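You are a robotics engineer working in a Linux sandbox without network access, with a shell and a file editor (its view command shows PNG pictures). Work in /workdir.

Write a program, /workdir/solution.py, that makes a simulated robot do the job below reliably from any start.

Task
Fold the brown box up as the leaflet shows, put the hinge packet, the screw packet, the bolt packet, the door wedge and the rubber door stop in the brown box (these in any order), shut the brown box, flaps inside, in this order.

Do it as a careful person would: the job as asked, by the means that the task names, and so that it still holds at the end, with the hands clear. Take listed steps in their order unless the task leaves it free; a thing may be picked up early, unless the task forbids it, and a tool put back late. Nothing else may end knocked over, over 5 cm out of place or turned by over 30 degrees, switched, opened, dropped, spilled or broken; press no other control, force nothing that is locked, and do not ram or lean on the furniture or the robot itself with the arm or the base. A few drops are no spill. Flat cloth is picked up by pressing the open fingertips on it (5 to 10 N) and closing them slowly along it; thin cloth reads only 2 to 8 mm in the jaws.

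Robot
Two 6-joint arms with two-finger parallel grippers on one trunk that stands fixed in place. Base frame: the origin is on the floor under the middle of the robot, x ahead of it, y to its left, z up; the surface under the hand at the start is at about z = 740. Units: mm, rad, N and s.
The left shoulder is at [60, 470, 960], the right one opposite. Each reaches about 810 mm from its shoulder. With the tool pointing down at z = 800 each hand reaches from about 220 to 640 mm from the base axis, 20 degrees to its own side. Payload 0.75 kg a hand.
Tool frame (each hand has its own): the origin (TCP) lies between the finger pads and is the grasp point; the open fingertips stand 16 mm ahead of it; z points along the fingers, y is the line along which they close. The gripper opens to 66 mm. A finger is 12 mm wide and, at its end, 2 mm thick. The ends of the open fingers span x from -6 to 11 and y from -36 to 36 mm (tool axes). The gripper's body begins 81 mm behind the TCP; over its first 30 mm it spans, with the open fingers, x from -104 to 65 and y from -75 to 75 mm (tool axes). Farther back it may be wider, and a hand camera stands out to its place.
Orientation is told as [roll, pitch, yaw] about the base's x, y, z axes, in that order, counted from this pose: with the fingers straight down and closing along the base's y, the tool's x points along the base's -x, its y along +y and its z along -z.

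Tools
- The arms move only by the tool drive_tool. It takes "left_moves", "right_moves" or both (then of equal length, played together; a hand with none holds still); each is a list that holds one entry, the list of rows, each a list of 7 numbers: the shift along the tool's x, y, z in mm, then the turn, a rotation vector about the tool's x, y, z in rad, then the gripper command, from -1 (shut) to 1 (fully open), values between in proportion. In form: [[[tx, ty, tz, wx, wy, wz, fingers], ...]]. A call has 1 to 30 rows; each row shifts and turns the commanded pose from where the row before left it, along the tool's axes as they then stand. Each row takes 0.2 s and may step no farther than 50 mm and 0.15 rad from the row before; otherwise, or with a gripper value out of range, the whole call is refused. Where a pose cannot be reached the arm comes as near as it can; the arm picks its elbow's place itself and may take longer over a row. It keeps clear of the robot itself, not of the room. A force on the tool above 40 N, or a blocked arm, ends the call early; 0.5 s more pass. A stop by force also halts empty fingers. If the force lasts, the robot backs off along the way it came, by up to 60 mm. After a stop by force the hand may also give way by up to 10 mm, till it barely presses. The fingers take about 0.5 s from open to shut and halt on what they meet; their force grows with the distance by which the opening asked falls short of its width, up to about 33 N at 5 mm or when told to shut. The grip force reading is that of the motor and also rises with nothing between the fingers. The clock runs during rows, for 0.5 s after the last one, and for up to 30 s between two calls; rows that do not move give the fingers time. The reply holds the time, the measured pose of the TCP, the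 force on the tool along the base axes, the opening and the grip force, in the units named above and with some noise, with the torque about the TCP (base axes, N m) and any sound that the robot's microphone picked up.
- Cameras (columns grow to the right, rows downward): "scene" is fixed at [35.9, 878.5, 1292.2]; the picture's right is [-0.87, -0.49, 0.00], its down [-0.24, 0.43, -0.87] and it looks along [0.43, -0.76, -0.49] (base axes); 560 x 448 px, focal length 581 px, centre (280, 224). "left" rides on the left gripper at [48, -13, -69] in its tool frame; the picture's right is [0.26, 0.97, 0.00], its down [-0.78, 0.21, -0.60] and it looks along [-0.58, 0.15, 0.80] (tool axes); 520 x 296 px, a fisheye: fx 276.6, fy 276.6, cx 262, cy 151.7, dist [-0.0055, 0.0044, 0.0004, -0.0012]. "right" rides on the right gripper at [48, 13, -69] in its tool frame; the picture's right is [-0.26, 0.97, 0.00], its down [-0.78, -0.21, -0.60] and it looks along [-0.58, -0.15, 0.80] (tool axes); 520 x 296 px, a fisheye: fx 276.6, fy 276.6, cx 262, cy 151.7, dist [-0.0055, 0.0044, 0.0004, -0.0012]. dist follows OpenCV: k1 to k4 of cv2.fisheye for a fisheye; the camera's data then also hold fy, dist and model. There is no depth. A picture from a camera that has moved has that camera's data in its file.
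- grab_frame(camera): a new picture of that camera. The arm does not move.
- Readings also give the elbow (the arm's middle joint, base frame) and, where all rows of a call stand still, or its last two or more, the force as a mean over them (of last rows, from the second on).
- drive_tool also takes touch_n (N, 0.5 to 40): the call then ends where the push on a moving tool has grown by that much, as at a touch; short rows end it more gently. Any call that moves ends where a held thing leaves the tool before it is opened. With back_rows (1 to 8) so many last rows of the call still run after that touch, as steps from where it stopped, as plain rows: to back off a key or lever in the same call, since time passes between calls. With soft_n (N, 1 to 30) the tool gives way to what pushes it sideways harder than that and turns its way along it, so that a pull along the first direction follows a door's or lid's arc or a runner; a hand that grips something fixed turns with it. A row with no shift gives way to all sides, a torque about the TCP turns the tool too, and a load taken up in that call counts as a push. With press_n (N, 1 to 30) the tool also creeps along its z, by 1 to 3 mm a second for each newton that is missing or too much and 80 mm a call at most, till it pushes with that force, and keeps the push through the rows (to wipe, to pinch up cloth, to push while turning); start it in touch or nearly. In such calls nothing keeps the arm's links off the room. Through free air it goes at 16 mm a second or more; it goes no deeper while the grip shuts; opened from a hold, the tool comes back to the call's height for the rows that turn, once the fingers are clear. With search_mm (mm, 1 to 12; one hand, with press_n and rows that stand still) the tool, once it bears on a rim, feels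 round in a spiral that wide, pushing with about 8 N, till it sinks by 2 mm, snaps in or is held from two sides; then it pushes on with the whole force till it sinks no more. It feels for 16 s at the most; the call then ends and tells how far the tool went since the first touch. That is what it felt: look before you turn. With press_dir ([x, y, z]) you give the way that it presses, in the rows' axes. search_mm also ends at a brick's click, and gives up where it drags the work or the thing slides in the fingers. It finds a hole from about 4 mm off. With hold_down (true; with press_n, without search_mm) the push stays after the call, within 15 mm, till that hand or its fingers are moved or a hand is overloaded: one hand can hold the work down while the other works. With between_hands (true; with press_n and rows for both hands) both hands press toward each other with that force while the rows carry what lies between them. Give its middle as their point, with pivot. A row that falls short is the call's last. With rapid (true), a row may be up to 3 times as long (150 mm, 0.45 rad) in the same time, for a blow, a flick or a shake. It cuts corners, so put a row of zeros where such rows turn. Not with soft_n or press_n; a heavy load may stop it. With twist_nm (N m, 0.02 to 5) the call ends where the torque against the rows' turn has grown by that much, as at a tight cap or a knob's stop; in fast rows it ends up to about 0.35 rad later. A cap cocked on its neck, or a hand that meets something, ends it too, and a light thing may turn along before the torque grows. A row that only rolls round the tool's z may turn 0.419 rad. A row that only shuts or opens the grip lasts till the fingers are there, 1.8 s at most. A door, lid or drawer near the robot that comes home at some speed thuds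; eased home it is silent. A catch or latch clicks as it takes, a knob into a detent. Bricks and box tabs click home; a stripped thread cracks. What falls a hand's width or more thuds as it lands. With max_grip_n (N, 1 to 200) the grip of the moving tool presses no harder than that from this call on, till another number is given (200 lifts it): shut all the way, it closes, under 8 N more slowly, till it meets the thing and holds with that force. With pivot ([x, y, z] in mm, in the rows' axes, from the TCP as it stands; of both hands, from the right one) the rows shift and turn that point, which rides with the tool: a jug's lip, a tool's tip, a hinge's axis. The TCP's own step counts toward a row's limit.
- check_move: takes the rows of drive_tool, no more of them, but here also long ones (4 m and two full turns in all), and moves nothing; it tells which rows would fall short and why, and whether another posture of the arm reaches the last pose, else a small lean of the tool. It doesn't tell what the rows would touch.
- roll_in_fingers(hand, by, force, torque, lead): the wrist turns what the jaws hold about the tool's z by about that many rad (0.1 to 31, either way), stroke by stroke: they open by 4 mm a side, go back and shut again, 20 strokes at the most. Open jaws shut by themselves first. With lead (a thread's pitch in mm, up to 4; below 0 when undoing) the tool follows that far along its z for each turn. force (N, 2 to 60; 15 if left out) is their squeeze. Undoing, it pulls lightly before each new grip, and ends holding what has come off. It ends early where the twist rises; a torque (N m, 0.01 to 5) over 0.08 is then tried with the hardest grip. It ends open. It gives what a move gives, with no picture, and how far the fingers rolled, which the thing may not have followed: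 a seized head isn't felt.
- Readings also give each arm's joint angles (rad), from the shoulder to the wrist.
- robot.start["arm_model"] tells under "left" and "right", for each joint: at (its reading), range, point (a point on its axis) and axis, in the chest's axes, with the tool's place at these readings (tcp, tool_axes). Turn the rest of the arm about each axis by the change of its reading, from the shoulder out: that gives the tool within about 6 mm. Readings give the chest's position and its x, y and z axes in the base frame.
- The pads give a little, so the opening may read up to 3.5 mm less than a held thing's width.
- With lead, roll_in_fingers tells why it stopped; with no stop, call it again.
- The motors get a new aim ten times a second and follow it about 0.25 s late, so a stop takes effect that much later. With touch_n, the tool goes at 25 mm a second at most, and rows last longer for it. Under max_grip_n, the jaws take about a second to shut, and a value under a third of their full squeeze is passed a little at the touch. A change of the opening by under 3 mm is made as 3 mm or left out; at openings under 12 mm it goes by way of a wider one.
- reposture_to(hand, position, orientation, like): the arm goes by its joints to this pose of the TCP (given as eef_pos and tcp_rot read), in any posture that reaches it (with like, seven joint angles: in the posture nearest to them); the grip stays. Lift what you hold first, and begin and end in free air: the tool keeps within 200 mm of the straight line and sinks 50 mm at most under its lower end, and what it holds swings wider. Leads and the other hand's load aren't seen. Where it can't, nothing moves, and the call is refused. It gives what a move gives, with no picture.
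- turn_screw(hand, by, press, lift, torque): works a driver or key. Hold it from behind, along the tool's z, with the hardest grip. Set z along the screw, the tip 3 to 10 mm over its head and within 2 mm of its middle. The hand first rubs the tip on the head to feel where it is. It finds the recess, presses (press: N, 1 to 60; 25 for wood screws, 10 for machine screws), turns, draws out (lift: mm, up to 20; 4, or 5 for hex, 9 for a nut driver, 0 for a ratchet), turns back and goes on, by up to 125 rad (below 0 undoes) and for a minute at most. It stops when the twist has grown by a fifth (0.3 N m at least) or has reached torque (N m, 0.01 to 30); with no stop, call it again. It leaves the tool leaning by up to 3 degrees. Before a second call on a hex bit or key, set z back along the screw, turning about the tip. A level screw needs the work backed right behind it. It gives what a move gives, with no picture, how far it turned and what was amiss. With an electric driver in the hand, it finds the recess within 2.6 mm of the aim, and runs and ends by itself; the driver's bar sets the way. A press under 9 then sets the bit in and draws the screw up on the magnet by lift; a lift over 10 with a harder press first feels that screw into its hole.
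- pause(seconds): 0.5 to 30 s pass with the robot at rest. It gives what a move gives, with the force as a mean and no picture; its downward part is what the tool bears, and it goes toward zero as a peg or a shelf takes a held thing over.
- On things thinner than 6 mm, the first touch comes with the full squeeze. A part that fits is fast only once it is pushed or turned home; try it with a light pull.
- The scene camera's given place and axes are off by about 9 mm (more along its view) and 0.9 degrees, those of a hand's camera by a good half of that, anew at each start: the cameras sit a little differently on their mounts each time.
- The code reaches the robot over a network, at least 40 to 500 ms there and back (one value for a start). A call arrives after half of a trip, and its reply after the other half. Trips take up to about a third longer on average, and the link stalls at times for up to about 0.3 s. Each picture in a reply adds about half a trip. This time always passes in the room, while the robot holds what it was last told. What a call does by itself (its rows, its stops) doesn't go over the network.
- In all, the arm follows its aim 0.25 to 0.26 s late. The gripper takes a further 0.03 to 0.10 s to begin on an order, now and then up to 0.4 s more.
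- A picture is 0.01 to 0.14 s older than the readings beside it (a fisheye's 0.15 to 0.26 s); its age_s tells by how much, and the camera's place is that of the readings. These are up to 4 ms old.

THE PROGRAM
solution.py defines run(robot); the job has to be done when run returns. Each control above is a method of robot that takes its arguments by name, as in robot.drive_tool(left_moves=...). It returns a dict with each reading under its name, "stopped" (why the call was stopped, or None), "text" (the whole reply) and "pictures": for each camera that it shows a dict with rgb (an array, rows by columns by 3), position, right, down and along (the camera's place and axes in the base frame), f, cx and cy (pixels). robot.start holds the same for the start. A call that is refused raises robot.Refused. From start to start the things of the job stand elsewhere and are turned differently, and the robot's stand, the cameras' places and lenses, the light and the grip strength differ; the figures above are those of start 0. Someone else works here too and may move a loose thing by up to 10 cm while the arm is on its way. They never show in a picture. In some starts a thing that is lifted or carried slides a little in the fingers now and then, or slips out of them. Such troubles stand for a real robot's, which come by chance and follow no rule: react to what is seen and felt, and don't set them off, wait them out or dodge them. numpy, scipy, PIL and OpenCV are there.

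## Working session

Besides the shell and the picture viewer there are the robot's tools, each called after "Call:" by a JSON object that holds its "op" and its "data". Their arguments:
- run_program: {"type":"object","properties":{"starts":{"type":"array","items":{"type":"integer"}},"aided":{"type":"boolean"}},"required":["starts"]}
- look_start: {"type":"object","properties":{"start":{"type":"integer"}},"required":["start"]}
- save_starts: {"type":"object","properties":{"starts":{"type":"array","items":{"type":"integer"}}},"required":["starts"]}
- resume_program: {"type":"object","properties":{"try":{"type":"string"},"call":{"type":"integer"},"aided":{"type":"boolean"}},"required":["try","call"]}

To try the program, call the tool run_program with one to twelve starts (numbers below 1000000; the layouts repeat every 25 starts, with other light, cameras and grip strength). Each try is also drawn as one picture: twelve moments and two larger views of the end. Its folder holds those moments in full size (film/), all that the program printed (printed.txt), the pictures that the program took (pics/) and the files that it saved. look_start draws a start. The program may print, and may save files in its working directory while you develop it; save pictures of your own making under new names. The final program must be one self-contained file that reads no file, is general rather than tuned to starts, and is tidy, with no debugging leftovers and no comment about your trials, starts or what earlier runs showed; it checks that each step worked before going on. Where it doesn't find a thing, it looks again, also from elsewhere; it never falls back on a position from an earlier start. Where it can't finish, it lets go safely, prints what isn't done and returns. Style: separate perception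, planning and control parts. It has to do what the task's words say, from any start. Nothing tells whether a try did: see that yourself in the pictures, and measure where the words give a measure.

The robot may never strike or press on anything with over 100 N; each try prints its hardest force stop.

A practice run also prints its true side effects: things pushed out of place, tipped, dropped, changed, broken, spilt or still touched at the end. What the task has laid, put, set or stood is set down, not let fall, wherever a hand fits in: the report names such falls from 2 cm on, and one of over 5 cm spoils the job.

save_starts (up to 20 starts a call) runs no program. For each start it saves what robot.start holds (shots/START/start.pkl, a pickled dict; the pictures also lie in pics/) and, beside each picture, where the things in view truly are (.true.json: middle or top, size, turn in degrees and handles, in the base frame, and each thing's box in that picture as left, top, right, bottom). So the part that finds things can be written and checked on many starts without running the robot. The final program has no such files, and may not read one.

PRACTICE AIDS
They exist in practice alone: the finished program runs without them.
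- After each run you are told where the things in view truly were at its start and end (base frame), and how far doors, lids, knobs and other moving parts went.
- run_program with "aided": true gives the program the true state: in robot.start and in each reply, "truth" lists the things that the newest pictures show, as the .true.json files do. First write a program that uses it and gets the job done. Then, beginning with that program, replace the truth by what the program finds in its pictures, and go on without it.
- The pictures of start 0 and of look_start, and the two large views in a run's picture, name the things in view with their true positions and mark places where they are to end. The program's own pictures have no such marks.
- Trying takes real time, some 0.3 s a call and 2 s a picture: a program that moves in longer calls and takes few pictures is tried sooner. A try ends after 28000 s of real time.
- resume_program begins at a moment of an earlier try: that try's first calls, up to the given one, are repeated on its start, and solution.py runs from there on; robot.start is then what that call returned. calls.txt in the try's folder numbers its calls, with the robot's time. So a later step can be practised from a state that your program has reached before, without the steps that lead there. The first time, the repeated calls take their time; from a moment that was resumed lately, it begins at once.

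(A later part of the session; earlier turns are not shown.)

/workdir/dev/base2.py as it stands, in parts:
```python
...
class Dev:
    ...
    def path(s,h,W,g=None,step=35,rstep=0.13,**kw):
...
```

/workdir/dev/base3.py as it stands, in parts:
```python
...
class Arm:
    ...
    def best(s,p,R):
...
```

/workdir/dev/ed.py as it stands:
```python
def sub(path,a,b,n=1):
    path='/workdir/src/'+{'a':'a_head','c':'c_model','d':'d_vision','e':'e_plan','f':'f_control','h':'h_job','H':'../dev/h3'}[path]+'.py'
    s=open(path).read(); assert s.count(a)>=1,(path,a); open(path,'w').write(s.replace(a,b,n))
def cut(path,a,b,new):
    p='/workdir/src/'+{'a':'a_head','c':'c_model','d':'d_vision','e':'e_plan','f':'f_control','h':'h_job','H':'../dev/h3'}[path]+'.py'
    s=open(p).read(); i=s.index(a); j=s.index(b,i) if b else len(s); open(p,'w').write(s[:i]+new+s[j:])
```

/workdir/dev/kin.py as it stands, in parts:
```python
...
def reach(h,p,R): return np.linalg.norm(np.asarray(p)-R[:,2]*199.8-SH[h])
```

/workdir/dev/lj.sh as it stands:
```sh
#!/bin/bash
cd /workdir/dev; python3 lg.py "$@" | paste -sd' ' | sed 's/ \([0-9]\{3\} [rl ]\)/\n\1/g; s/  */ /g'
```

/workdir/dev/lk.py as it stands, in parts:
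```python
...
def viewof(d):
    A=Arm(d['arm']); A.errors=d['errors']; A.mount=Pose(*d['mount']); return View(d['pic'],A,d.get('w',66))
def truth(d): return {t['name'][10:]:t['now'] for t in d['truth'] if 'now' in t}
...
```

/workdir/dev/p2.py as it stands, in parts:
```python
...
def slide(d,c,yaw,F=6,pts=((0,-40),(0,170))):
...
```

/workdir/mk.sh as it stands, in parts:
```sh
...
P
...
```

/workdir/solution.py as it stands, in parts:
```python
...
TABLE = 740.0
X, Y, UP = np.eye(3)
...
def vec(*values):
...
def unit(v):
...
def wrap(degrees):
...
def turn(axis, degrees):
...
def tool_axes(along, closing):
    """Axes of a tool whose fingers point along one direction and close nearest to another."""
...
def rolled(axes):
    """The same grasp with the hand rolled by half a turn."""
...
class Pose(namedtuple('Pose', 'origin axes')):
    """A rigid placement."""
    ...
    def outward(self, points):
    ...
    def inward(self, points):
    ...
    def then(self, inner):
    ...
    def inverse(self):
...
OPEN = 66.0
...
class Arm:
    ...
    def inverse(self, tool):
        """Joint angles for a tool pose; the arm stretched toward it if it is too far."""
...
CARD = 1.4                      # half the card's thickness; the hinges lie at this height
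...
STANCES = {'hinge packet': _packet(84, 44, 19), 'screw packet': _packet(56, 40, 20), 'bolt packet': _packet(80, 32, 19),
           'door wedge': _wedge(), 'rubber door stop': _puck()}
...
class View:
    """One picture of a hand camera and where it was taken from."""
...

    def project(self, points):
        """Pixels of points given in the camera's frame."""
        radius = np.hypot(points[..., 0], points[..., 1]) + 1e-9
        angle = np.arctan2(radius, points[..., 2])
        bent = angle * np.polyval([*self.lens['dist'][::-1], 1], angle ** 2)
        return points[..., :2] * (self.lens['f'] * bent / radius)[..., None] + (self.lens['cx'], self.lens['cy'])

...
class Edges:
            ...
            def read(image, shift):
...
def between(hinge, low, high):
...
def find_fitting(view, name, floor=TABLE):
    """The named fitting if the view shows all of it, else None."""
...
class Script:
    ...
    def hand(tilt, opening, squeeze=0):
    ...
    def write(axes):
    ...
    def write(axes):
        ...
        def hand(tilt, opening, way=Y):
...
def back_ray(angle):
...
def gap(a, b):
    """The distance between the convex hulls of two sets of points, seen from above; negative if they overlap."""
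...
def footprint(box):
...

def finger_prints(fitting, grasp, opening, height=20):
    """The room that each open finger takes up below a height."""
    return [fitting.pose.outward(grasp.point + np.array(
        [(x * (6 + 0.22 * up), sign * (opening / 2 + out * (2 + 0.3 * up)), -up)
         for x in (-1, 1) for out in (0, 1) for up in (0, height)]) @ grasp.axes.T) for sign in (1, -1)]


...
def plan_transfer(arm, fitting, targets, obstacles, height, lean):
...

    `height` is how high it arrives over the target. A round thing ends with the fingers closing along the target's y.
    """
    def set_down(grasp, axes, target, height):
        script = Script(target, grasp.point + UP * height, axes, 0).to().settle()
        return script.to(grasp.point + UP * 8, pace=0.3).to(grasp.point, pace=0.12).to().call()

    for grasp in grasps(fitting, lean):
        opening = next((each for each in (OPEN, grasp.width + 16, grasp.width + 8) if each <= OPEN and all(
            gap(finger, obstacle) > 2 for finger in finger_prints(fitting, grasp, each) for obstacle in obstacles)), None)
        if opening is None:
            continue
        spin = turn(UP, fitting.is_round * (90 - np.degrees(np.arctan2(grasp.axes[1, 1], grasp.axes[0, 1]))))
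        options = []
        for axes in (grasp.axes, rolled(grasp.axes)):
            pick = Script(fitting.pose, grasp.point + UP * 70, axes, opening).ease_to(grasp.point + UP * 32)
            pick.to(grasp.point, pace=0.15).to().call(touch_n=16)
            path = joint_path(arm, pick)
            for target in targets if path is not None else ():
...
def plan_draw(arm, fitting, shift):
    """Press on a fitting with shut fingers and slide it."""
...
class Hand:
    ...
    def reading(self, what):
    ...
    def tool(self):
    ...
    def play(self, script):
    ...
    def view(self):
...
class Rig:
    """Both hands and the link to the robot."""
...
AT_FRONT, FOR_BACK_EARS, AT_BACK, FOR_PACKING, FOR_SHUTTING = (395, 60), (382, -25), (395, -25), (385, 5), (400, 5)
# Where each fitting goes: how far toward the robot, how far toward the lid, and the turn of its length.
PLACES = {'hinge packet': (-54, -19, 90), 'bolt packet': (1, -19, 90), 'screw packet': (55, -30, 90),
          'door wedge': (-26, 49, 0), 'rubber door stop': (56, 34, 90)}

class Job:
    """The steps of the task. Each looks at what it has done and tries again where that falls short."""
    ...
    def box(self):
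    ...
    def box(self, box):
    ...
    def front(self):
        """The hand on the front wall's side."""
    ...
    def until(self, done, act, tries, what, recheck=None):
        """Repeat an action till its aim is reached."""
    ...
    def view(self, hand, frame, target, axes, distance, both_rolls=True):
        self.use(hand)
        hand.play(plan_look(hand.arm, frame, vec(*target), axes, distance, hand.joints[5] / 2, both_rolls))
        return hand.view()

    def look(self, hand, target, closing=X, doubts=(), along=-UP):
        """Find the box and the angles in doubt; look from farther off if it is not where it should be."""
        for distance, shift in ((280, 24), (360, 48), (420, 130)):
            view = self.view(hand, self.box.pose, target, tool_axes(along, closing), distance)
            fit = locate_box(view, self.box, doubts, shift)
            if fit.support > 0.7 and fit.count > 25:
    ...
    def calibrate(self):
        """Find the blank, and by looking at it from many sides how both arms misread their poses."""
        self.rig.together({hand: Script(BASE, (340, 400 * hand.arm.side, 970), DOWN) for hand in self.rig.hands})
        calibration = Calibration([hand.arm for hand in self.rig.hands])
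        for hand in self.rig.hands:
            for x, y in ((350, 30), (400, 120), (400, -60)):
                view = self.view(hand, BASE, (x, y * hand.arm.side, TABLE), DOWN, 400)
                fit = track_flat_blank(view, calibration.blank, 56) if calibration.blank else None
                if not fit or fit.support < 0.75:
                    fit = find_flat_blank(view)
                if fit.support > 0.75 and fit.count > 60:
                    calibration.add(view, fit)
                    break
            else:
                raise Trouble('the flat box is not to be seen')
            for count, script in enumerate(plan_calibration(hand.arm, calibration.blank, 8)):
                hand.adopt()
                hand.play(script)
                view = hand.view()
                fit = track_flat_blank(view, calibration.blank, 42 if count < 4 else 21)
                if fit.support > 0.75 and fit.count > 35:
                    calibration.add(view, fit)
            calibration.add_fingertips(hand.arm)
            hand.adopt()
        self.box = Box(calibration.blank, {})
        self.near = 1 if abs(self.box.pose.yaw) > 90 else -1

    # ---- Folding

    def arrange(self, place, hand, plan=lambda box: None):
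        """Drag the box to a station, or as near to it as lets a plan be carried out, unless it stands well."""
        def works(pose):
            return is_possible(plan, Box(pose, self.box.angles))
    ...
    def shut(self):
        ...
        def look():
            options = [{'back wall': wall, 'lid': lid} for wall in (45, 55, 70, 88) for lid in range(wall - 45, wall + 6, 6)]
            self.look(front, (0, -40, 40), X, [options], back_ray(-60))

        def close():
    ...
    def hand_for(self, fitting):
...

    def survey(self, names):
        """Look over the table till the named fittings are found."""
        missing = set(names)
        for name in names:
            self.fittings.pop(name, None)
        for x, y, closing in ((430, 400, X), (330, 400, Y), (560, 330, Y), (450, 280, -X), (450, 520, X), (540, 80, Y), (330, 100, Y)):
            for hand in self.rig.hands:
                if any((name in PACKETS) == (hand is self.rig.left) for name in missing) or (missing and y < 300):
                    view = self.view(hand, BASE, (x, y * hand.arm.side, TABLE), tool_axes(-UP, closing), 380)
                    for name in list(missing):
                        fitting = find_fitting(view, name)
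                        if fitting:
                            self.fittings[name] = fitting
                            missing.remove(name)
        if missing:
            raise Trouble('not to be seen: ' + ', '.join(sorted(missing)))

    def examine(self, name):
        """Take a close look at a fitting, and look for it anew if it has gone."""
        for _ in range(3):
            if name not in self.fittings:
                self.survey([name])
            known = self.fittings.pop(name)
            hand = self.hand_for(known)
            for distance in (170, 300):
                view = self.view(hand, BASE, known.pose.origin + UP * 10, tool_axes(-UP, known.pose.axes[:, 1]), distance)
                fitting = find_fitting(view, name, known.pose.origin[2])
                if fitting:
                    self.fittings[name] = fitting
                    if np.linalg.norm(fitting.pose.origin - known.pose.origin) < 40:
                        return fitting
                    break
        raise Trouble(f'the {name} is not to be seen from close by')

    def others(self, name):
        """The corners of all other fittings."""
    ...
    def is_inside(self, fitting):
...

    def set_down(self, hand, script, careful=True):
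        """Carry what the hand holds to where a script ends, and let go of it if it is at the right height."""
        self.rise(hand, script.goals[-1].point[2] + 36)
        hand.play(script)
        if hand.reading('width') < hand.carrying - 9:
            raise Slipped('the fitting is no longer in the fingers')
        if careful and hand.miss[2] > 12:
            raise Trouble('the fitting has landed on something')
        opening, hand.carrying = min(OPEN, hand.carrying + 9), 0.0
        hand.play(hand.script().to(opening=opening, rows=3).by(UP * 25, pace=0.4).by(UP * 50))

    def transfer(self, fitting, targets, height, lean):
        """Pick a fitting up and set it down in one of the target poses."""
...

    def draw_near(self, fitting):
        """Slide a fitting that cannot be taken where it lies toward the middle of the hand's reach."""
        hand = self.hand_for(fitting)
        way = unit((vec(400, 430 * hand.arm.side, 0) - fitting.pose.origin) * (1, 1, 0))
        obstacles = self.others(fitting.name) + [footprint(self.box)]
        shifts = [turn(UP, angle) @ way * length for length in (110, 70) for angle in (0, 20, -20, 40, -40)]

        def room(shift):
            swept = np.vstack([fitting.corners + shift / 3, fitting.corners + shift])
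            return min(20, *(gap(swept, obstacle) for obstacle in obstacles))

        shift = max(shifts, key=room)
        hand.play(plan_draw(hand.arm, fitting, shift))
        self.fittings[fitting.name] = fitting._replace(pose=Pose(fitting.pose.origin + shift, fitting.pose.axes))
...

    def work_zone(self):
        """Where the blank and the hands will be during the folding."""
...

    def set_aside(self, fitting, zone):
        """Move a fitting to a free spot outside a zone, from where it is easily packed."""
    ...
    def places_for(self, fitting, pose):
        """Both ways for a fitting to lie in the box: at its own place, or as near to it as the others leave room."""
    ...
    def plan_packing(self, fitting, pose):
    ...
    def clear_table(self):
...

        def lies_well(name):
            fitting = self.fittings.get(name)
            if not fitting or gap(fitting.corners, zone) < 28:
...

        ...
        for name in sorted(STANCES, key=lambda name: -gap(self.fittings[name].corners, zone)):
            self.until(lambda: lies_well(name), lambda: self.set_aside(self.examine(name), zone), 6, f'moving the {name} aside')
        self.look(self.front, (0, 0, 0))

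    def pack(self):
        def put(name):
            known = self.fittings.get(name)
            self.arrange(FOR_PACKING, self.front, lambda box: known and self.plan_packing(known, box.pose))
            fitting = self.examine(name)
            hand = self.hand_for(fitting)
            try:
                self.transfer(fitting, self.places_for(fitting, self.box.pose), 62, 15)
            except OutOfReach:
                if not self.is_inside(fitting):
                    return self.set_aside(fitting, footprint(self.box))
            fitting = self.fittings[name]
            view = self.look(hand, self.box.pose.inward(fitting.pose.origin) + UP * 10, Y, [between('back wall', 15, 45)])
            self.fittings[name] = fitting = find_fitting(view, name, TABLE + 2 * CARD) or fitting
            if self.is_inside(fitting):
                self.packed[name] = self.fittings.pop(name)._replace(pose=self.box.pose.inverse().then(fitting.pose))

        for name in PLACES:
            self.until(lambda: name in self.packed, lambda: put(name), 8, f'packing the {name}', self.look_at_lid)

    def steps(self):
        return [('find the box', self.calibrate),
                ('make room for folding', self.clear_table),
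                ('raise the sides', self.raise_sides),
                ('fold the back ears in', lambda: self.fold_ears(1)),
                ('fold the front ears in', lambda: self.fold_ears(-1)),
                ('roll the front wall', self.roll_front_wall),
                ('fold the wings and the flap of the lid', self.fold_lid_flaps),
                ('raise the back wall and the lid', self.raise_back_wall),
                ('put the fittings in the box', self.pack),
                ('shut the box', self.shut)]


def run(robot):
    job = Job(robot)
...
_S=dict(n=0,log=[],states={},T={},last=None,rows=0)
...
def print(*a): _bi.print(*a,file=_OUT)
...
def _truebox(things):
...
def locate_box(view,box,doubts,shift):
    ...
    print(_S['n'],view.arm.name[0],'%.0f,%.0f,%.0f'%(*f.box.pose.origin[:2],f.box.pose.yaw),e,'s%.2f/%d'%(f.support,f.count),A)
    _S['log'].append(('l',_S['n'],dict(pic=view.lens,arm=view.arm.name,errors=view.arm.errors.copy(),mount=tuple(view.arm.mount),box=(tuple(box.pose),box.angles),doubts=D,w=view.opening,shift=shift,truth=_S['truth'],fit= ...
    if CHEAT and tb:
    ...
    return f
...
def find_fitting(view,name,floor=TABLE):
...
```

```bash
cd /workdir/dev; python3 lk.py 067:550 067:593 063_start2:299 063_start2:396 063_start16:230 063_start18:266; cd ..; cat > dev/x6.py <<'E'
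def where(job):
    job.view(job.front,job.box.pose,(0,0,10),tool_axes(-UP,X),300); T=_S['truth']; b,_=_truebox(T)
    for t in T:
        if t['name'] in STANCES or 'inside' in t['name']: print(t['name'],b.inward(t.get('centre',t.get('top'))),wrap(t['yaw']-b.yaw),t.get('size'))
_steps=Job.steps
Job.steps=lambda job:_steps(job)[:9]+[('exp',lambda:where(job))]
Job.recover=lambda job:None
E
./mk.sh h3 "CHEAT=True" 063_start13 9; cat dev/x6.py >> solution.py
```

```text
/workdir/runs/063_start13 call 527
```

View /workdir/v/a.png

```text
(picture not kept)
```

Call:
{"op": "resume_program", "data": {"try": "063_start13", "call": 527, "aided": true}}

```text
start 13: the program ran to its end; ended at 1254 s after 2 calls; force stops 0; side effects: none; picture: runs/068_start13/film.png
truly, at the start (base frame, mm): brown box middle [402.0, 59.0, 741.0], turned -169.0 degrees; hinge packet middle [383.0, 365.0, 749.0], turned 11.0 degrees; brown box inside top [402.0, 57.0, 743.0], turned -169.0 degrees; screw packet middle [486.0, 335.0, 750.0], turned 81.0 degrees; bolt packet middle [290.0, 331.0, 749.0], turned 65.0 degrees; door wedge middle [427.0, -327.0, 750.0], turned 44.0 degrees; rubber door stop middle [310.0, -445.0, 750.0], turned 70.0 degrees; brown box inner wall middle [372.0, 216.0, 741.0], turned to -0.0 degrees (shut 90.0, open 0.0); brown box wall top middle [377.0, 189.0, 741.0], turned to -0.0 degrees (shut 90.0, open 0.0); brown box front wall middle [382.0, 163.0, 741.0], turned to -0.0 degrees (shut 90.0, open 0.0); brown box left front ear middle [510.0, 188.0, 741.0], turned to -0.0 degrees (shut 90.0, open 0.0); brown box right front ear middle [253.0, 140.0, 741.0], turned to -0.0 degrees (shut 90.0, open 0.0); brown box right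 back ear middle [293.0, -69.0, 741.0], turned to 0.0 degrees (shut 90.0, open 0.0); brown box left side middle [530.0, 83.0, 741.0], turned to 0.0 degrees (shut 90.0, open 0.0); brown box right side middle [273.0, 34.0, 741.0], turned to 0.0 degrees (shut 90.0, open 0.0); brown box right lid wing middle [322.0, -170.0, 741.0], turned to 0.0 degrees (shut 90.0, open 0.0)
truly, at the end (base frame, mm): brown box middle [404.0, 0.0, 741.0], turned -178.0 degrees; hinge packet middle [345.0, 29.0, 752.0], turned -88.0 degrees; brown box inside top [404.0, -2.0, 743.0], turned -178.0 degrees; screw packet middle [457.0, 20.0, 753.0], turned 92.0 degrees; bolt packet middle [399.0, 22.0, 752.0], turned 93.0 degrees; door wedge middle [435.0, -46.0, 753.0], turned 1.0 degrees; rubber door stop middle [354.0, -44.0, 753.0], turned 163.0 degrees; brown box wall top middle [401.0, 79.0, 790.0], turned to 84.8 degrees (shut 90.0, open 0.0); brown box inner wall middle [401.0, 75.0, 767.0], turned to 95.1 degrees (shut 90.0, open 0.0); brown box front wall middle [401.0, 82.0, 766.0], turned to 89.5 degrees (shut 90.0, open 0.0); brown box lid flap middle [412.0, -257.0, 853.0], turned to 71.0 degrees (shut 90.0, open 0.0); brown box right side middle [297.0, -3.0, 766.0], turned to 89.3 degrees (shut 90.0, open 0.0); brown box left front ear middle [479.0, 81.0, 766.0], turned to 89.6 degrees (shut 90.0, open 0.0); brown box right back ear middle [326.0, -84.0, 766.0], turned to 81.9 degrees (shut 90.0, open 0.0); brown box left side middle [511.0, 4.0, 766.0], turned to 88.9 degrees (shut 90.0, open 0.0); brown box left back ear middle [486.0, -77.0, 766.0], turned to 85.5 degrees (shut 90.0, open 0.0)
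truly, parts that move: brown box inner wall turns from 90 (shut) to 0 (open) degrees: -0 at the start, -0 to 95.1 on the way, 95.1 at the end; brown box wall top turns from 90 (shut) to 0 (open) degrees: -0 at the start, -0 to 84.8 on the way, 84.8 at the end; brown box front wall turns from 90 (shut) to 0 (open) degrees: -0 at the start, -0 to 89.5 on the way, 89.5 at the end; brown box left front ear turns from 90 (shut) to 0 (open) degrees: -0 at the start, -0 to 89.6 on the way, 89.6 at the end; brown box right front ear turns from 90 (shut) to 0 (open) degrees: -0 at the start, -0 to -0 on the way, -0 at the end; brown box right back ear turns from 90 (shut) to 0 (open) degrees: 0 at the start, 0 to 81.9 on the way, 81.9 at the end; brown box left side turns from 90 (shut) to 0 (open) degrees: 0 at the start, 0 to 88.9 on the way, 88.9 at the end; brown box right side turns from 90 (shut) to 0 (open) degrees: 0 at the start, 0 to 89.3 on the way, 89.3 at the end
```

```bash
cd /workdir; cat runs/068*/out.txt
```

```text
start 20:18:18
== 9 exp call 527 t None real 0 cpu 2
hinge packet [ 58. -31.  12.] 90.0 [84.0, 44.0, 19.0]
brown box inside [0.1 2.  3. ] 0.0 [186.0, 126.0]
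screw packet [-53.7 -18.1  13. ] -90.0 [56.0, 40.0, 20.0]
bolt packet [  4.2 -22.2  12. ] -89.0 [80.0, 32.0, 19.0]
door wedge [-29.4  47.1  13. ] 179.0 [84.0, 30.0, 20.0]
rubber door stop [51.5 42.2 13. ] -19.0 [38.0, 38.0, 20.0]
== end call 529 t 1253.8 real 5 cpu 2 rows 2
```

```bash
cd /workdir; python3 - <<'E'
import sys; sys.path.insert(0,'dev')
from ed import *
# other hand mask
sub('d','''    def project(self, points):
        """Pixels of points given''','''    def hide(self, tool, opening):
        """Leave out what lies behind the other hand, whose tool has this pose."""
        def layer(z, x0, x1, y):
            return [(x, side, z) for x in np.linspace(x0, x1, 4) for side in (y, -y)]

        fingers = layer(16, -8, 13, opening / 2 + 4) + layer(-81, -22, 32, opening / 2 + 34)
        for part in (fingers, layer(-60, -125, 105, 60) + layer(-81, -30, 30, 85) + layer(-230, -60, 60, 50)):
            points = self.camera.inward(tool.outward(part))
            points = points[points[:, 2] > 0]
            if len(points) > 2:
                cv2.fillConvexPoly(self.clear, cv2.convexHull(np.int32(self.project(points))), 0)

    def project(self, points):
        """Pixels of points given''')
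sub('h','''        return hand.view()

    def look(self, hand, target, closing=X, doubts=(), along=-UP):
        """Find the box and the angles in doubt; look from farther off if it is not where it should be."""
        for distance, shift in ((280, 24), (360, 48), (420, 130)):
            view = self.view(hand, self.box.pose, target, tool_axes(along, closing), distance)
''','''        view = hand.view()
        if self.holder and self.holder is not hand:
            view.hide(self.holder.tool, self.holder.reading('width'))
        return view

    def look(self, hand, target, closing=X, doubts=(), along=-UP):
        """Find the box and the angles in doubt; look from farther off if it is not where it should be.

        A hand that leans has its camera on the lower side, from where heights show best.
        """
        for distance, shift in ((280, 24), (360, 48), (420, 130)):
            axes = tool_axes(along, closing)
            view = self.view(hand, self.box.pose, target, rolled(axes) if axes[2, 0] > 0.2 else axes, distance, abs(axes[2, 0]) < 0.2)
''')
sub('H',"w=view.opening,","w=view.opening,clear=view.clear>0,")
sub('h','''PLACES = {'hinge packet': (-54, -19, 90), 'bolt packet': (1, -19, 90), 'screw packet': (55, -30, 90),
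          'door wedge': (-26, 49, 0), 'rubber door stop': (56, 34, 90)}''','''PLACES = {'door wedge': (-26, 50, 0), 'rubber door stop': (56, 38, 90),
          'hinge packet': (-54, -16, 90), 'bolt packet': (1, -16, 90), 'screw packet': (55, -24, 90)}''')
sub('h','''                        fitting = find_fitting(view, name)
''','''                        fitting = self.sight(view, name)
''')
sub('h',"fitting = find_fitting(view, name, known.pose.origin[2])","fitting = self.sight(view, name)")
sub('h','''    def survey(self, names):''','''    def sight(self, view, name):
        """A fitting as it lies on the table, on the floor of the box or on another one in there."""
        fitting = find_fitting(view, name, TABLE + CARD)
        if not fitting:
            fitting = find_fitting(view, name, TABLE + 22)
            return fitting if fitting and self.is_inside(fitting) else None
        return fitting

    def survey(self, names):''')
sub('h','''    def set_down(self''','''    def lies_well(self, fitting):
        """Whether a fitting is on the floor of the box, clear of where the lid's flap and wings come down."""
        x, y, z = self.box.pose.inward(fitting.corners).T
        return np.abs(x).max() < 90 and -66 < y.min() and y.max() < 75 and z.min() < 10

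    def set_down(self''')
cut('h','    def draw_near(','    def work_zone(','''    def slide(self, fitting, shift):
        self.hand_for(fitting).play(plan_draw(self.hand_for(fitting).arm, fitting, shift))
        self.fittings[fitting.name] = fitting._replace(pose=Pose(fitting.pose.origin + shift, fitting.pose.axes))

    def draw_near(self, fitting):
        """Slide a fitting that cannot be taken where it lies toward the middle of the hand's reach."""
        way = unit((vec(400, 430 * self.hand_for(fitting).arm.side, 0) - fitting.pose.origin) * (1, 1, 0))
        obstacles = self.others(fitting.name) + [footprint(self.box)]
        shifts = [turn(UP, angle) @ way * length for length in (110, 70) for angle in (0, 20, -20, 40, -40)]

        def room(shift):
            swept = np.vstack([fitting.corners + shift / 3, fitting.corners + shift])
            return min(20, *(gap(swept, obstacle) for obstacle in obstacles))

        self.slide(fitting, max(shifts, key=room))
        self.examine(fitting.name)

''')
sub('h','''        def lies_well(name):
            fitting = self.fittings.get(name)''','''        def is_ready(name):
            fitting = self.fittings.get(name)''')
sub('h',"self.until(lambda: lies_well(name),","self.until(lambda: is_ready(name),")
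cut('h','    def pack(self):','    def steps(self):','''    def pack(self):
        tries = dict.fromkeys(PLACES, 0)

        def note(fitting):
            """Count a fitting as packed if it lies well, or is at least inside and cannot be set right."""
            self.packed.pop(fitting.name, None)
            self.fittings[fitting.name] = fitting
            if self.lies_well(fitting) or (tries[fitting.name] > 5 and self.is_inside(fitting)):
                self.packed[fitting.name] = self.fittings.pop(fitting.name)._replace(
                    pose=self.box.pose.inverse().then(fitting.pose))

        def put_next():
            name = min((name for name in PLACES if name not in self.packed), key=lambda name: tries[name] // 4)
            tries[name] += 1
            known = self.fittings.get(name)
            self.arrange(FOR_PACKING, self.front, lambda box: known and self.plan_packing(known, box.pose))
            fitting = self.examine(name)
            note(fitting)
            if name in self.packed:
                return
            places = self.places_for(fitting, self.box.pose)
            try:
                self.transfer(fitting, places, 62, 15)
            except OutOfReach:
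                if not self.is_inside(fitting):
                    return self.set_aside(fitting, footprint(self.box))
                self.slide(fitting, (places[0].origin - fitting.pose.origin) * (1, 1, 0))
            view = self.look(self.hand_for(fitting), (0, 0, 15), Y, [between('back wall', 15, 45)])
            for seen in filter(None, [self.sight(view, each) for each in (name, *self.packed)]):
                note(seen)

        self.until(lambda: len(self.packed) == len(PLACES), put_next, 30, 'packing the fittings', self.look_at_lid)

''')
sub('h','''            options = [{'back wall': wall, 'lid': lid} for wall in (45, 55, 70, 88) for lid in range(wall - 45, wall + 6, 6)]
            self.look(front, (0, -40, 40), X, [options], back_ray(-60))
''','''            tucked = [{'back wall': 88, 'lid': lid, 'lid flap': 88} for lid in range(78, 97, 2)]
            ajar = [{'back wall': wall, 'lid': lid, 'lid flap': 62} for wall in (35, 45, 55, 70) for lid in range(wall - 35, wall + 11, 6)]
            self.look(front, (0, -60, 30), X, [tucked + ajar], back_ray(-62))
''')
sub('e','''        opening = next((each for each in (OPEN, grasp.width + 16, grasp.width + 8) if each <= OPEN and all(
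            gap(finger, obstacle) > 2 for finger in finger_prints(fitting, grasp, each) for obstacle in obstacles)), None)
''','''        opening = next((each for each, up in ((OPEN, 20), (grasp.width + 16, 20), (grasp.width + 9, 0)) if each <= OPEN and all(
            gap(finger, obstacle) > 2 for finger in finger_prints(fitting, grasp, each, up) for obstacle in obstacles)), None)
''')
sub('e',"def finger_prints(fitting, grasp, opening, height=20):","def finger_prints(fitting, grasp, opening, height):")
E
python3 - <<'E'
s=open('/workdir/dev/lk.py').read()
s=s.replace("return View(d['pic'],A,d.get('w',66))","v=View(d['pic'],A,d.get('w',66)); v.clear=d['clear']*1.0 if 'clear' in d else v.clear; return v")
open('/workdir/dev/lk.py','w').write(s)
E
cat > dev/x5.py <<'E'
_ff2=follow_flap
def follow_flap(*a):
    s=_ff2(*a); Rig.ROWS=1; return s
_pl=push_lid
def push_lid(s,a,b,f=2.5):
    if a==169: Rig.ROWS=30
    return _pl(s,a,b,f)
_steps=Job.steps
def exp(job):
    job.packed={}; job.look(job.front,(0,0,15),Y,[between('back wall',15,45)]); v=job.front.view()
    for n in PLACES:
        f=job.sight(v,n)
        if f and job.lies_well(f): job.packed[n]=f._replace(pose=job.box.pose.inverse().then(f.pose))
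        elif f: job.fittings[n]=f
    print(list(job.packed)); job.pack()
def exp2(job):
    u=job.until; job.until=lambda d,a,t,*r:u(d,a,1,*r); job.shut()
Job.steps=lambda job:_steps(job)[:9]+[('exp',lambda:exp(job)),('exp2',lambda:exp2(job))]
PLACES['hinge packet']=(54,-20,90); PLACES['screw packet']=(-54,-20,90)
E
./mk.sh h3 "CHEAT=True; SPY={10:LIDS}" 063_start13 9; cat dev/x5.py >> solution.py
```

```text
/workdir/runs/063_start13 call 527
```

Call:
{"op": "resume_program", "data": {"try": "063_start13", "call": 527, "aided": true}}

```text
start 13: the program ran to its end; ended at 1384 s after 83 calls; force stops 0; side effects: none; picture: runs/069_start13/film.png
truly, at the start (base frame, mm): brown box middle [402.0, 59.0, 741.0], turned -169.0 degrees; hinge packet middle [383.0, 365.0, 749.0], turned 11.0 degrees; brown box inside top [402.0, 57.0, 743.0], turned -169.0 degrees; screw packet middle [486.0, 335.0, 750.0], turned 81.0 degrees; bolt packet middle [290.0, 331.0, 749.0], turned 65.0 degrees; door wedge middle [427.0, -327.0, 750.0], turned 44.0 degrees; rubber door stop middle [310.0, -445.0, 750.0], turned 70.0 degrees; brown box inner wall middle [372.0, 216.0, 741.0], turned to -0.0 degrees (shut 90.0, open 0.0); brown box wall top middle [377.0, 189.0, 741.0], turned to -0.0 degrees (shut 90.0, open 0.0); brown box front wall middle [382.0, 163.0, 741.0], turned to -0.0 degrees (shut 90.0, open 0.0); brown box left front ear middle [510.0, 188.0, 741.0], turned to -0.0 degrees (shut 90.0, open 0.0); brown box right front ear middle [253.0, 140.0, 741.0], turned to -0.0 degrees (shut 90.0, open 0.0); brown box right back ear middle [293.0, -69.0, 741.0], turned to 0.0 degrees (shut 90.0, open 0.0); brown box left side middle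 [530.0, 83.0, 741.0], turned to 0.0 degrees (shut 90.0, open 0.0); brown box right side middle [273.0, 34.0, 741.0], turned to 0.0 degrees (shut 90.0, open 0.0); brown box right lid wing middle [322.0, -170.0, 741.0], turned to 0.0 degrees (shut 90.0, open 0.0)
truly, at the end (base frame, mm): brown box middle [410.0, -3.0, 741.0], turned -179.0 degrees; brown box inside top [410.0, -4.0, 743.0], turned -179.0 degrees; brown box wall top middle [408.0, 76.0, 790.0], turned to 84.6 degrees (shut 90.0, open 0.0); brown box front wall middle [408.0, 79.0, 766.0], turned to 89.4 degrees (shut 90.0, open 0.0); brown box right back ear middle [332.0, -83.0, 766.0], turned to 89.4 degrees (shut 90.0, open 0.0); brown box inner wall middle [408.0, 72.0, 767.0], turned to 94.5 degrees (shut 90.0, open 0.0); brown box lid flap middle [408.0, 67.0, 771.0], turned to 87.3 degrees (shut 90.0, open 0.0); brown box back wall middle [412.0, -85.0, 766.0], turned to 87.4 degrees (shut 90.0, open 0.0); brown box lid middle [410.0, -10.0, 790.0], turned to 92.3 degrees (shut 90.0, open 0.0)
truly, parts that move: brown box inner wall turns from 90 (shut) to 0 (open) degrees: -0 at the start, -0 to 95.1 on the way, 94.5 at the end; brown box wall top turns from 90 (shut) to 0 (open) degrees: -0 at the start, -0 to 84.8 on the way, 84.6 at the end; brown box front wall turns from 90 (shut) to 0 (open) degrees: -0 at the start, -0 to 89.5 on the way, 89.4 at the end; brown box left front ear turns from 90 (shut) to 0 (open) degrees: -0 at the start, -0 to 89.6 on the way, 89.6 at the end; brown box right front ear turns from 90 (shut) to 0 (open) degrees: -0 at the start, -0 to 89.6 on the way, 89.6 at the end; brown box right back ear turns from 90 (shut) to 0 (open) degrees: 0 at the start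, 0 to 89.4 on the way, 89.4 at the end; brown box left side turns from 90 (shut) to 0 (open) degrees: 0 at the start, 0 to 89.6 on the way, 89.6 at the end; brown box right side turns from 90 (shut) to 0 (open) degrees: 0 at the start, 0 to 89.6 on the way, 89.6 at the end
```

```bash
cd /workdir/dev; cat ../runs/069*/out.txt; ./lj.sh 069 527 700 lrm
```

```text
start 20:23:43
== 9 exp call 527 t None real 0 cpu 2
529 l 406,6,-177 d[-2. -6.] -1 s0.93/69 *bw 27/24 rlw 101/96
530 door w 441,-40,2 [-5.8 -6.3] -2  0.41
530 rubber 357,-38,-79 [-3.4 -5.9] 62  0.42
530 hinge  349,35,94 [-3.6 -5.8] -2  0.41
530 bolt p 403,29,95 [-3.9 -6.8] -2  0.65
530 screw  463,28,92 [-6.1 -7.9] 0  0.65
['door wedge', 'rubber door stop', 'bolt packet', 'screw packet']
545 hinge  350,11,-87 [-5.1 18. ] -1  0.76
550 hinge  349,30,93 [-4.4 -1.3] 0  1.09
560 l 407,8,-178 d[-3. -6.] -1 s0.92/67 *bw 27/24 rlw 101/96
560 hinge  352,25,-86 [-3.2 -5.2] -2  0.54
560 door w 440,-38,1 [-5.5 -5.7] -1  0.48
560 bolt p 404,31,94 [-3.8 -7. ] -1  0.6
560 screw  465,30,-89 [-5.  -7.5] 0  0.57
== 10 exp2 call 560 t 1314.0 real 103 cpu 7
581 l 412,7,-178 d[-5. -4.] -0 s0.92/85 *lid 67/67 *fl 61/63 rlw 101/96
608 l 412,2,-178 d[-2. -5.] -1 s0.88/101 *bw 88/? *lid 88/92 *fl 86/87 rlw 101/96
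== end call 610 t 1384.0 real 279 cpu 14 rows 392
528 l [58 -18 189] [59 48 193] z[-3 3] F[5 -12 -2] w65.9 g0 
529 look [406.2 5.7 739.5] -177 {'back wall': 27}
531 l [34 -49 84] [100 -49 84] z[-0 -0] F[-5 8 -3] w65.9 g0 
533 l [54 -96 204] [120 -95 204] z[-0 0] F[-4 7 0] w65.9 g0 
535 l [-41 -483 259] [25 -487 260] z[0 1] F[-6 1 2] w65.9 g0 
537 l [144 -398 262] [147 -332 263] z[0 1] F[-4 2 2] w65.9 g0 
539 l [-82 -315 266] [-78 -249 267] z[-0 1] F[7 -4 -3] w65.9 g0 
541 l [-55 -362 263] [10 -366 263] z[0 1] F[-6 2 0] w65.9 g0 
543 l [44 -431 226] [48 -365 227] z[0 1] F[-5 1 1] w65.9 g0 
544 r [50 374 268] [-15 378 268] z[-0 -0] F[6 1 -2] w65.9 g0 
546 r [86 367 231] [89 433 231] z[-0 -0] F[-5 -2 1] w65.9 g0 
547 l [35 -22 108] [101 -22 107] z[-1 1] F[4 -7 1] w65.9 g0 
549 l [51 -71 226] [117 -71 225] z[-0 0] F[-4 8 1] w65.9 g0 
551 l [27 -28 40] [80 -29 39] z[-0 0] F[0 -1 3] w52.9 g0 
552 l [28 -28 8] [81 -29 8] z[-0 0] F[3 -2 5] w52.9 g0 
553 l [33 -28 7] [77 -29 7] z[-0 0] F[-1 3 8] w43.5 g25 
554 l [33 -30 39] [77 -31 39] z[0 -0] F[0 0 -6] w43.5 g25 
555 l [32 -23 63] [75 -23 63] z[0 -0] F[-0 0 -6] w43.5 g25 
556 l [32 -20 68] [76 -20 68] z[-0 0] F[4 -8 -1] w43.5 g25 
557 l [32 -19 8] [76 -20 8] z[-0 -1] F[-0 0 3] w43.5 g25 
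558 l [26 -19 82] [79 -19 81] z[-0 -0] F[-1 1 -3] w53.5 g0 
559 l [60 -15 188] [60 51 192] z[-3 3] F[-1 -0 -3] w65.6 g0 
560 look [406.7 7.6 739.1] -178 {'back wall': 27}
561 l [123 -22 70] [92 -22 70] z[0 46] F[-0 2 2] w30.5 g0 -> 404,2,741 y-179 t0 bw24.4 fl71.0
563 l [123 -24 67] [93 -24 67] z[0 45] F[-0 0 1] w30.5 g0 -> 404,2,741 y-179 t0 bw24.4 fl71.0
565 l [105 -21 37] [103 -21 37] z[-0 46] F[2 -3 3] w1.9 g25 -> 407,2,741 y-178 t0 bw24.4 fl71.0
567 l [105 -21 37] [103 -21 37] z[-0 45] F[2 0 11] w1.9 g24 -> 407,2,741 y-178 t0 bw24.4 fl71.0
569 r [1 290 54] [1 290 54] z[0 -46] F[2 -1 3] w0.0 g18 -> 407,2,741 y-178 t0 fl71.0 lid4.1 rlw96.4
571 r [-3 17 121] [-3 17 121] z[-1 -35] F[9 10 5] w0.0 g18 -> 407,2,741 y-178 t0 lid42.3 fl70.6 rlw96.4 llw97.5
573 l [125 -48 97] [89 -48 97] z[0 45] F[-2 5 -4] w36.2 g0 -> 407,3,741 y-178 t0 lid43.4 fl63.0 rlw96.4 llw97.5 bw90.5
575 l [31 -149 129] [-34 -150 128] z[-0 46] F[-0 -0 -4] w65.9 g0 -> 407,3,741 y-178 t0 lid43.6 fl63.0 llw97.5 rlw96.4 bw90.5
577 r [-3 -5 87] [-3 -5 87] z[-1 -28] F[6 7 2] w0.0 g18 -> 407,3,741 y-178 t0 lid67.1 fl63.0 llw97.5 bw90.5 rlw96.4
579 l [13 -148 163] [-53 -148 162] z[0 56] F[5 -2 2] w65.9 g0 -> 407,3,741 y-178 t0 lid67.2 fl63.0 llw97.5 bw90.5 rlw96.4
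581 look [411.7 7.2 739.9] -178 {'lid flap': 61, 'lid': 67}
582 l [31 -99 90] [-35 -99 90] z[-0 35] F[4 -3 2] w65.9 g0 -> 407,3,741 y-178 t0 lid67.4 fl63.0 llw97.5 bw90.5 rlw96.4
584 l [37 -62 81] [-29 -61 81] z[0 35] F[4 -9 1] w65.9 g0 -> 407,3,741 y-178 t0 fl113.6 lid74.0 llw97.5 bw85.1 rlw96.4
586 l [40 -62 73] [-26 -61 73] z[0 36] F[-1 -3 3] w65.9 g0 r [0 -6 79] [0 -6 79] z[-0 -27] F[8 8 3] w0.0 g17 -> 409,0,741 y-179 t0 fl111.7 lid77.3 llw97.3 bw85.7 rlw96.4
588 l [42 -64 63] [-24 -63 63] z[1 35] F[0 -4 2] w65.9 g0 r [0 -8 72] [0 -8 72] z[-0 -27] F[8 8 4] w0.0 g17 -> 409,-1,741 y-179 t0 fl110.8 lid81.2 llw97.1 bw86.2 rlw96.4
590 l [41 -66 55] [-25 -65 55] z[1 35] F[-1 -2 3] w65.9 g0 r [-1 -9 65] [-1 -9 65] z[-0 -27] F[7 8 4] w0.0 g17 -> 410,-2,741 y-179 t0 lid85.3 fl103.7 llw96.9 bw86.7 rlw96.4
592 l [41 -72 56] [-25 -71 55] z[1 35] F[-5 5 -3] w65.9 g0 -> 410,-3,741 y-179 t0 lid85.3 fl91.2 llw96.9 bw86.7 rlw96.4
594 l [34 -85 55] [-32 -85 55] z[0 35] F[-4 5 -4] w65.9 g0 -> 410,-3,741 y-179 t0 lid85.4 fl91.2 llw96.9 bw86.8 rlw96.4
596 l [33 -110 76] [-33 -111 75] z[0 35] F[-5 4 -4] w65.9 g0 -> 410,-3,741 y-179 t0 lid85.4 fl91.2 llw96.9 bw86.8 rlw96.4
598 l [33 -135 95] [-33 -136 94] z[0 35] F[-5 4 -3] w65.9 g0 -> 410,-3,741 y-179 t0 lid85.4 fl91.2 llw96.9 bw86.8 rlw96.4
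600 r [-1 -12 47] [-1 -12 47] z[-0 -26] F[7 8 10] w0.0 g18 -> 410,-3,741 y-179 t0 lid92.0 fl88.3 bw90.5 llw96.8 rlw96.4
602 r [-1 -13 148] [-1 -13 148] z[-1 -27] F[0 1 -4] w0.0 g17 -> 410,-3,741 y-179 t0 fl87.3 lid92.3 llw96.8 bw87.4 rlw96.4
604 r [85 370 230] [88 436 230] z[-1 0] F[-5 -1 2] w65.6 g0 -> 410,-3,741 y-179 t0 fl87.3 lid92.3 rlw96.4 llw96.8
606 l [-6 -187 157] [60 -187 157] z[0 28] F[-4 3 -1] w65.9 g0 -> 410,-3,741 y-179 t0 fl87.3 lid92.3 rlw96.4 llw96.8
608 look [411.9 2.2 737.8] -178 {'lid flap': 86, 'back wall': 88, 'lid': 88}
609 l [54 -433 225] [57 -367 226] z[0 1] F[-5 2 0] w65.9 g0 -> 410,-3,741 y-179 t0 fl87.3 bw87.4 lid92.3
```

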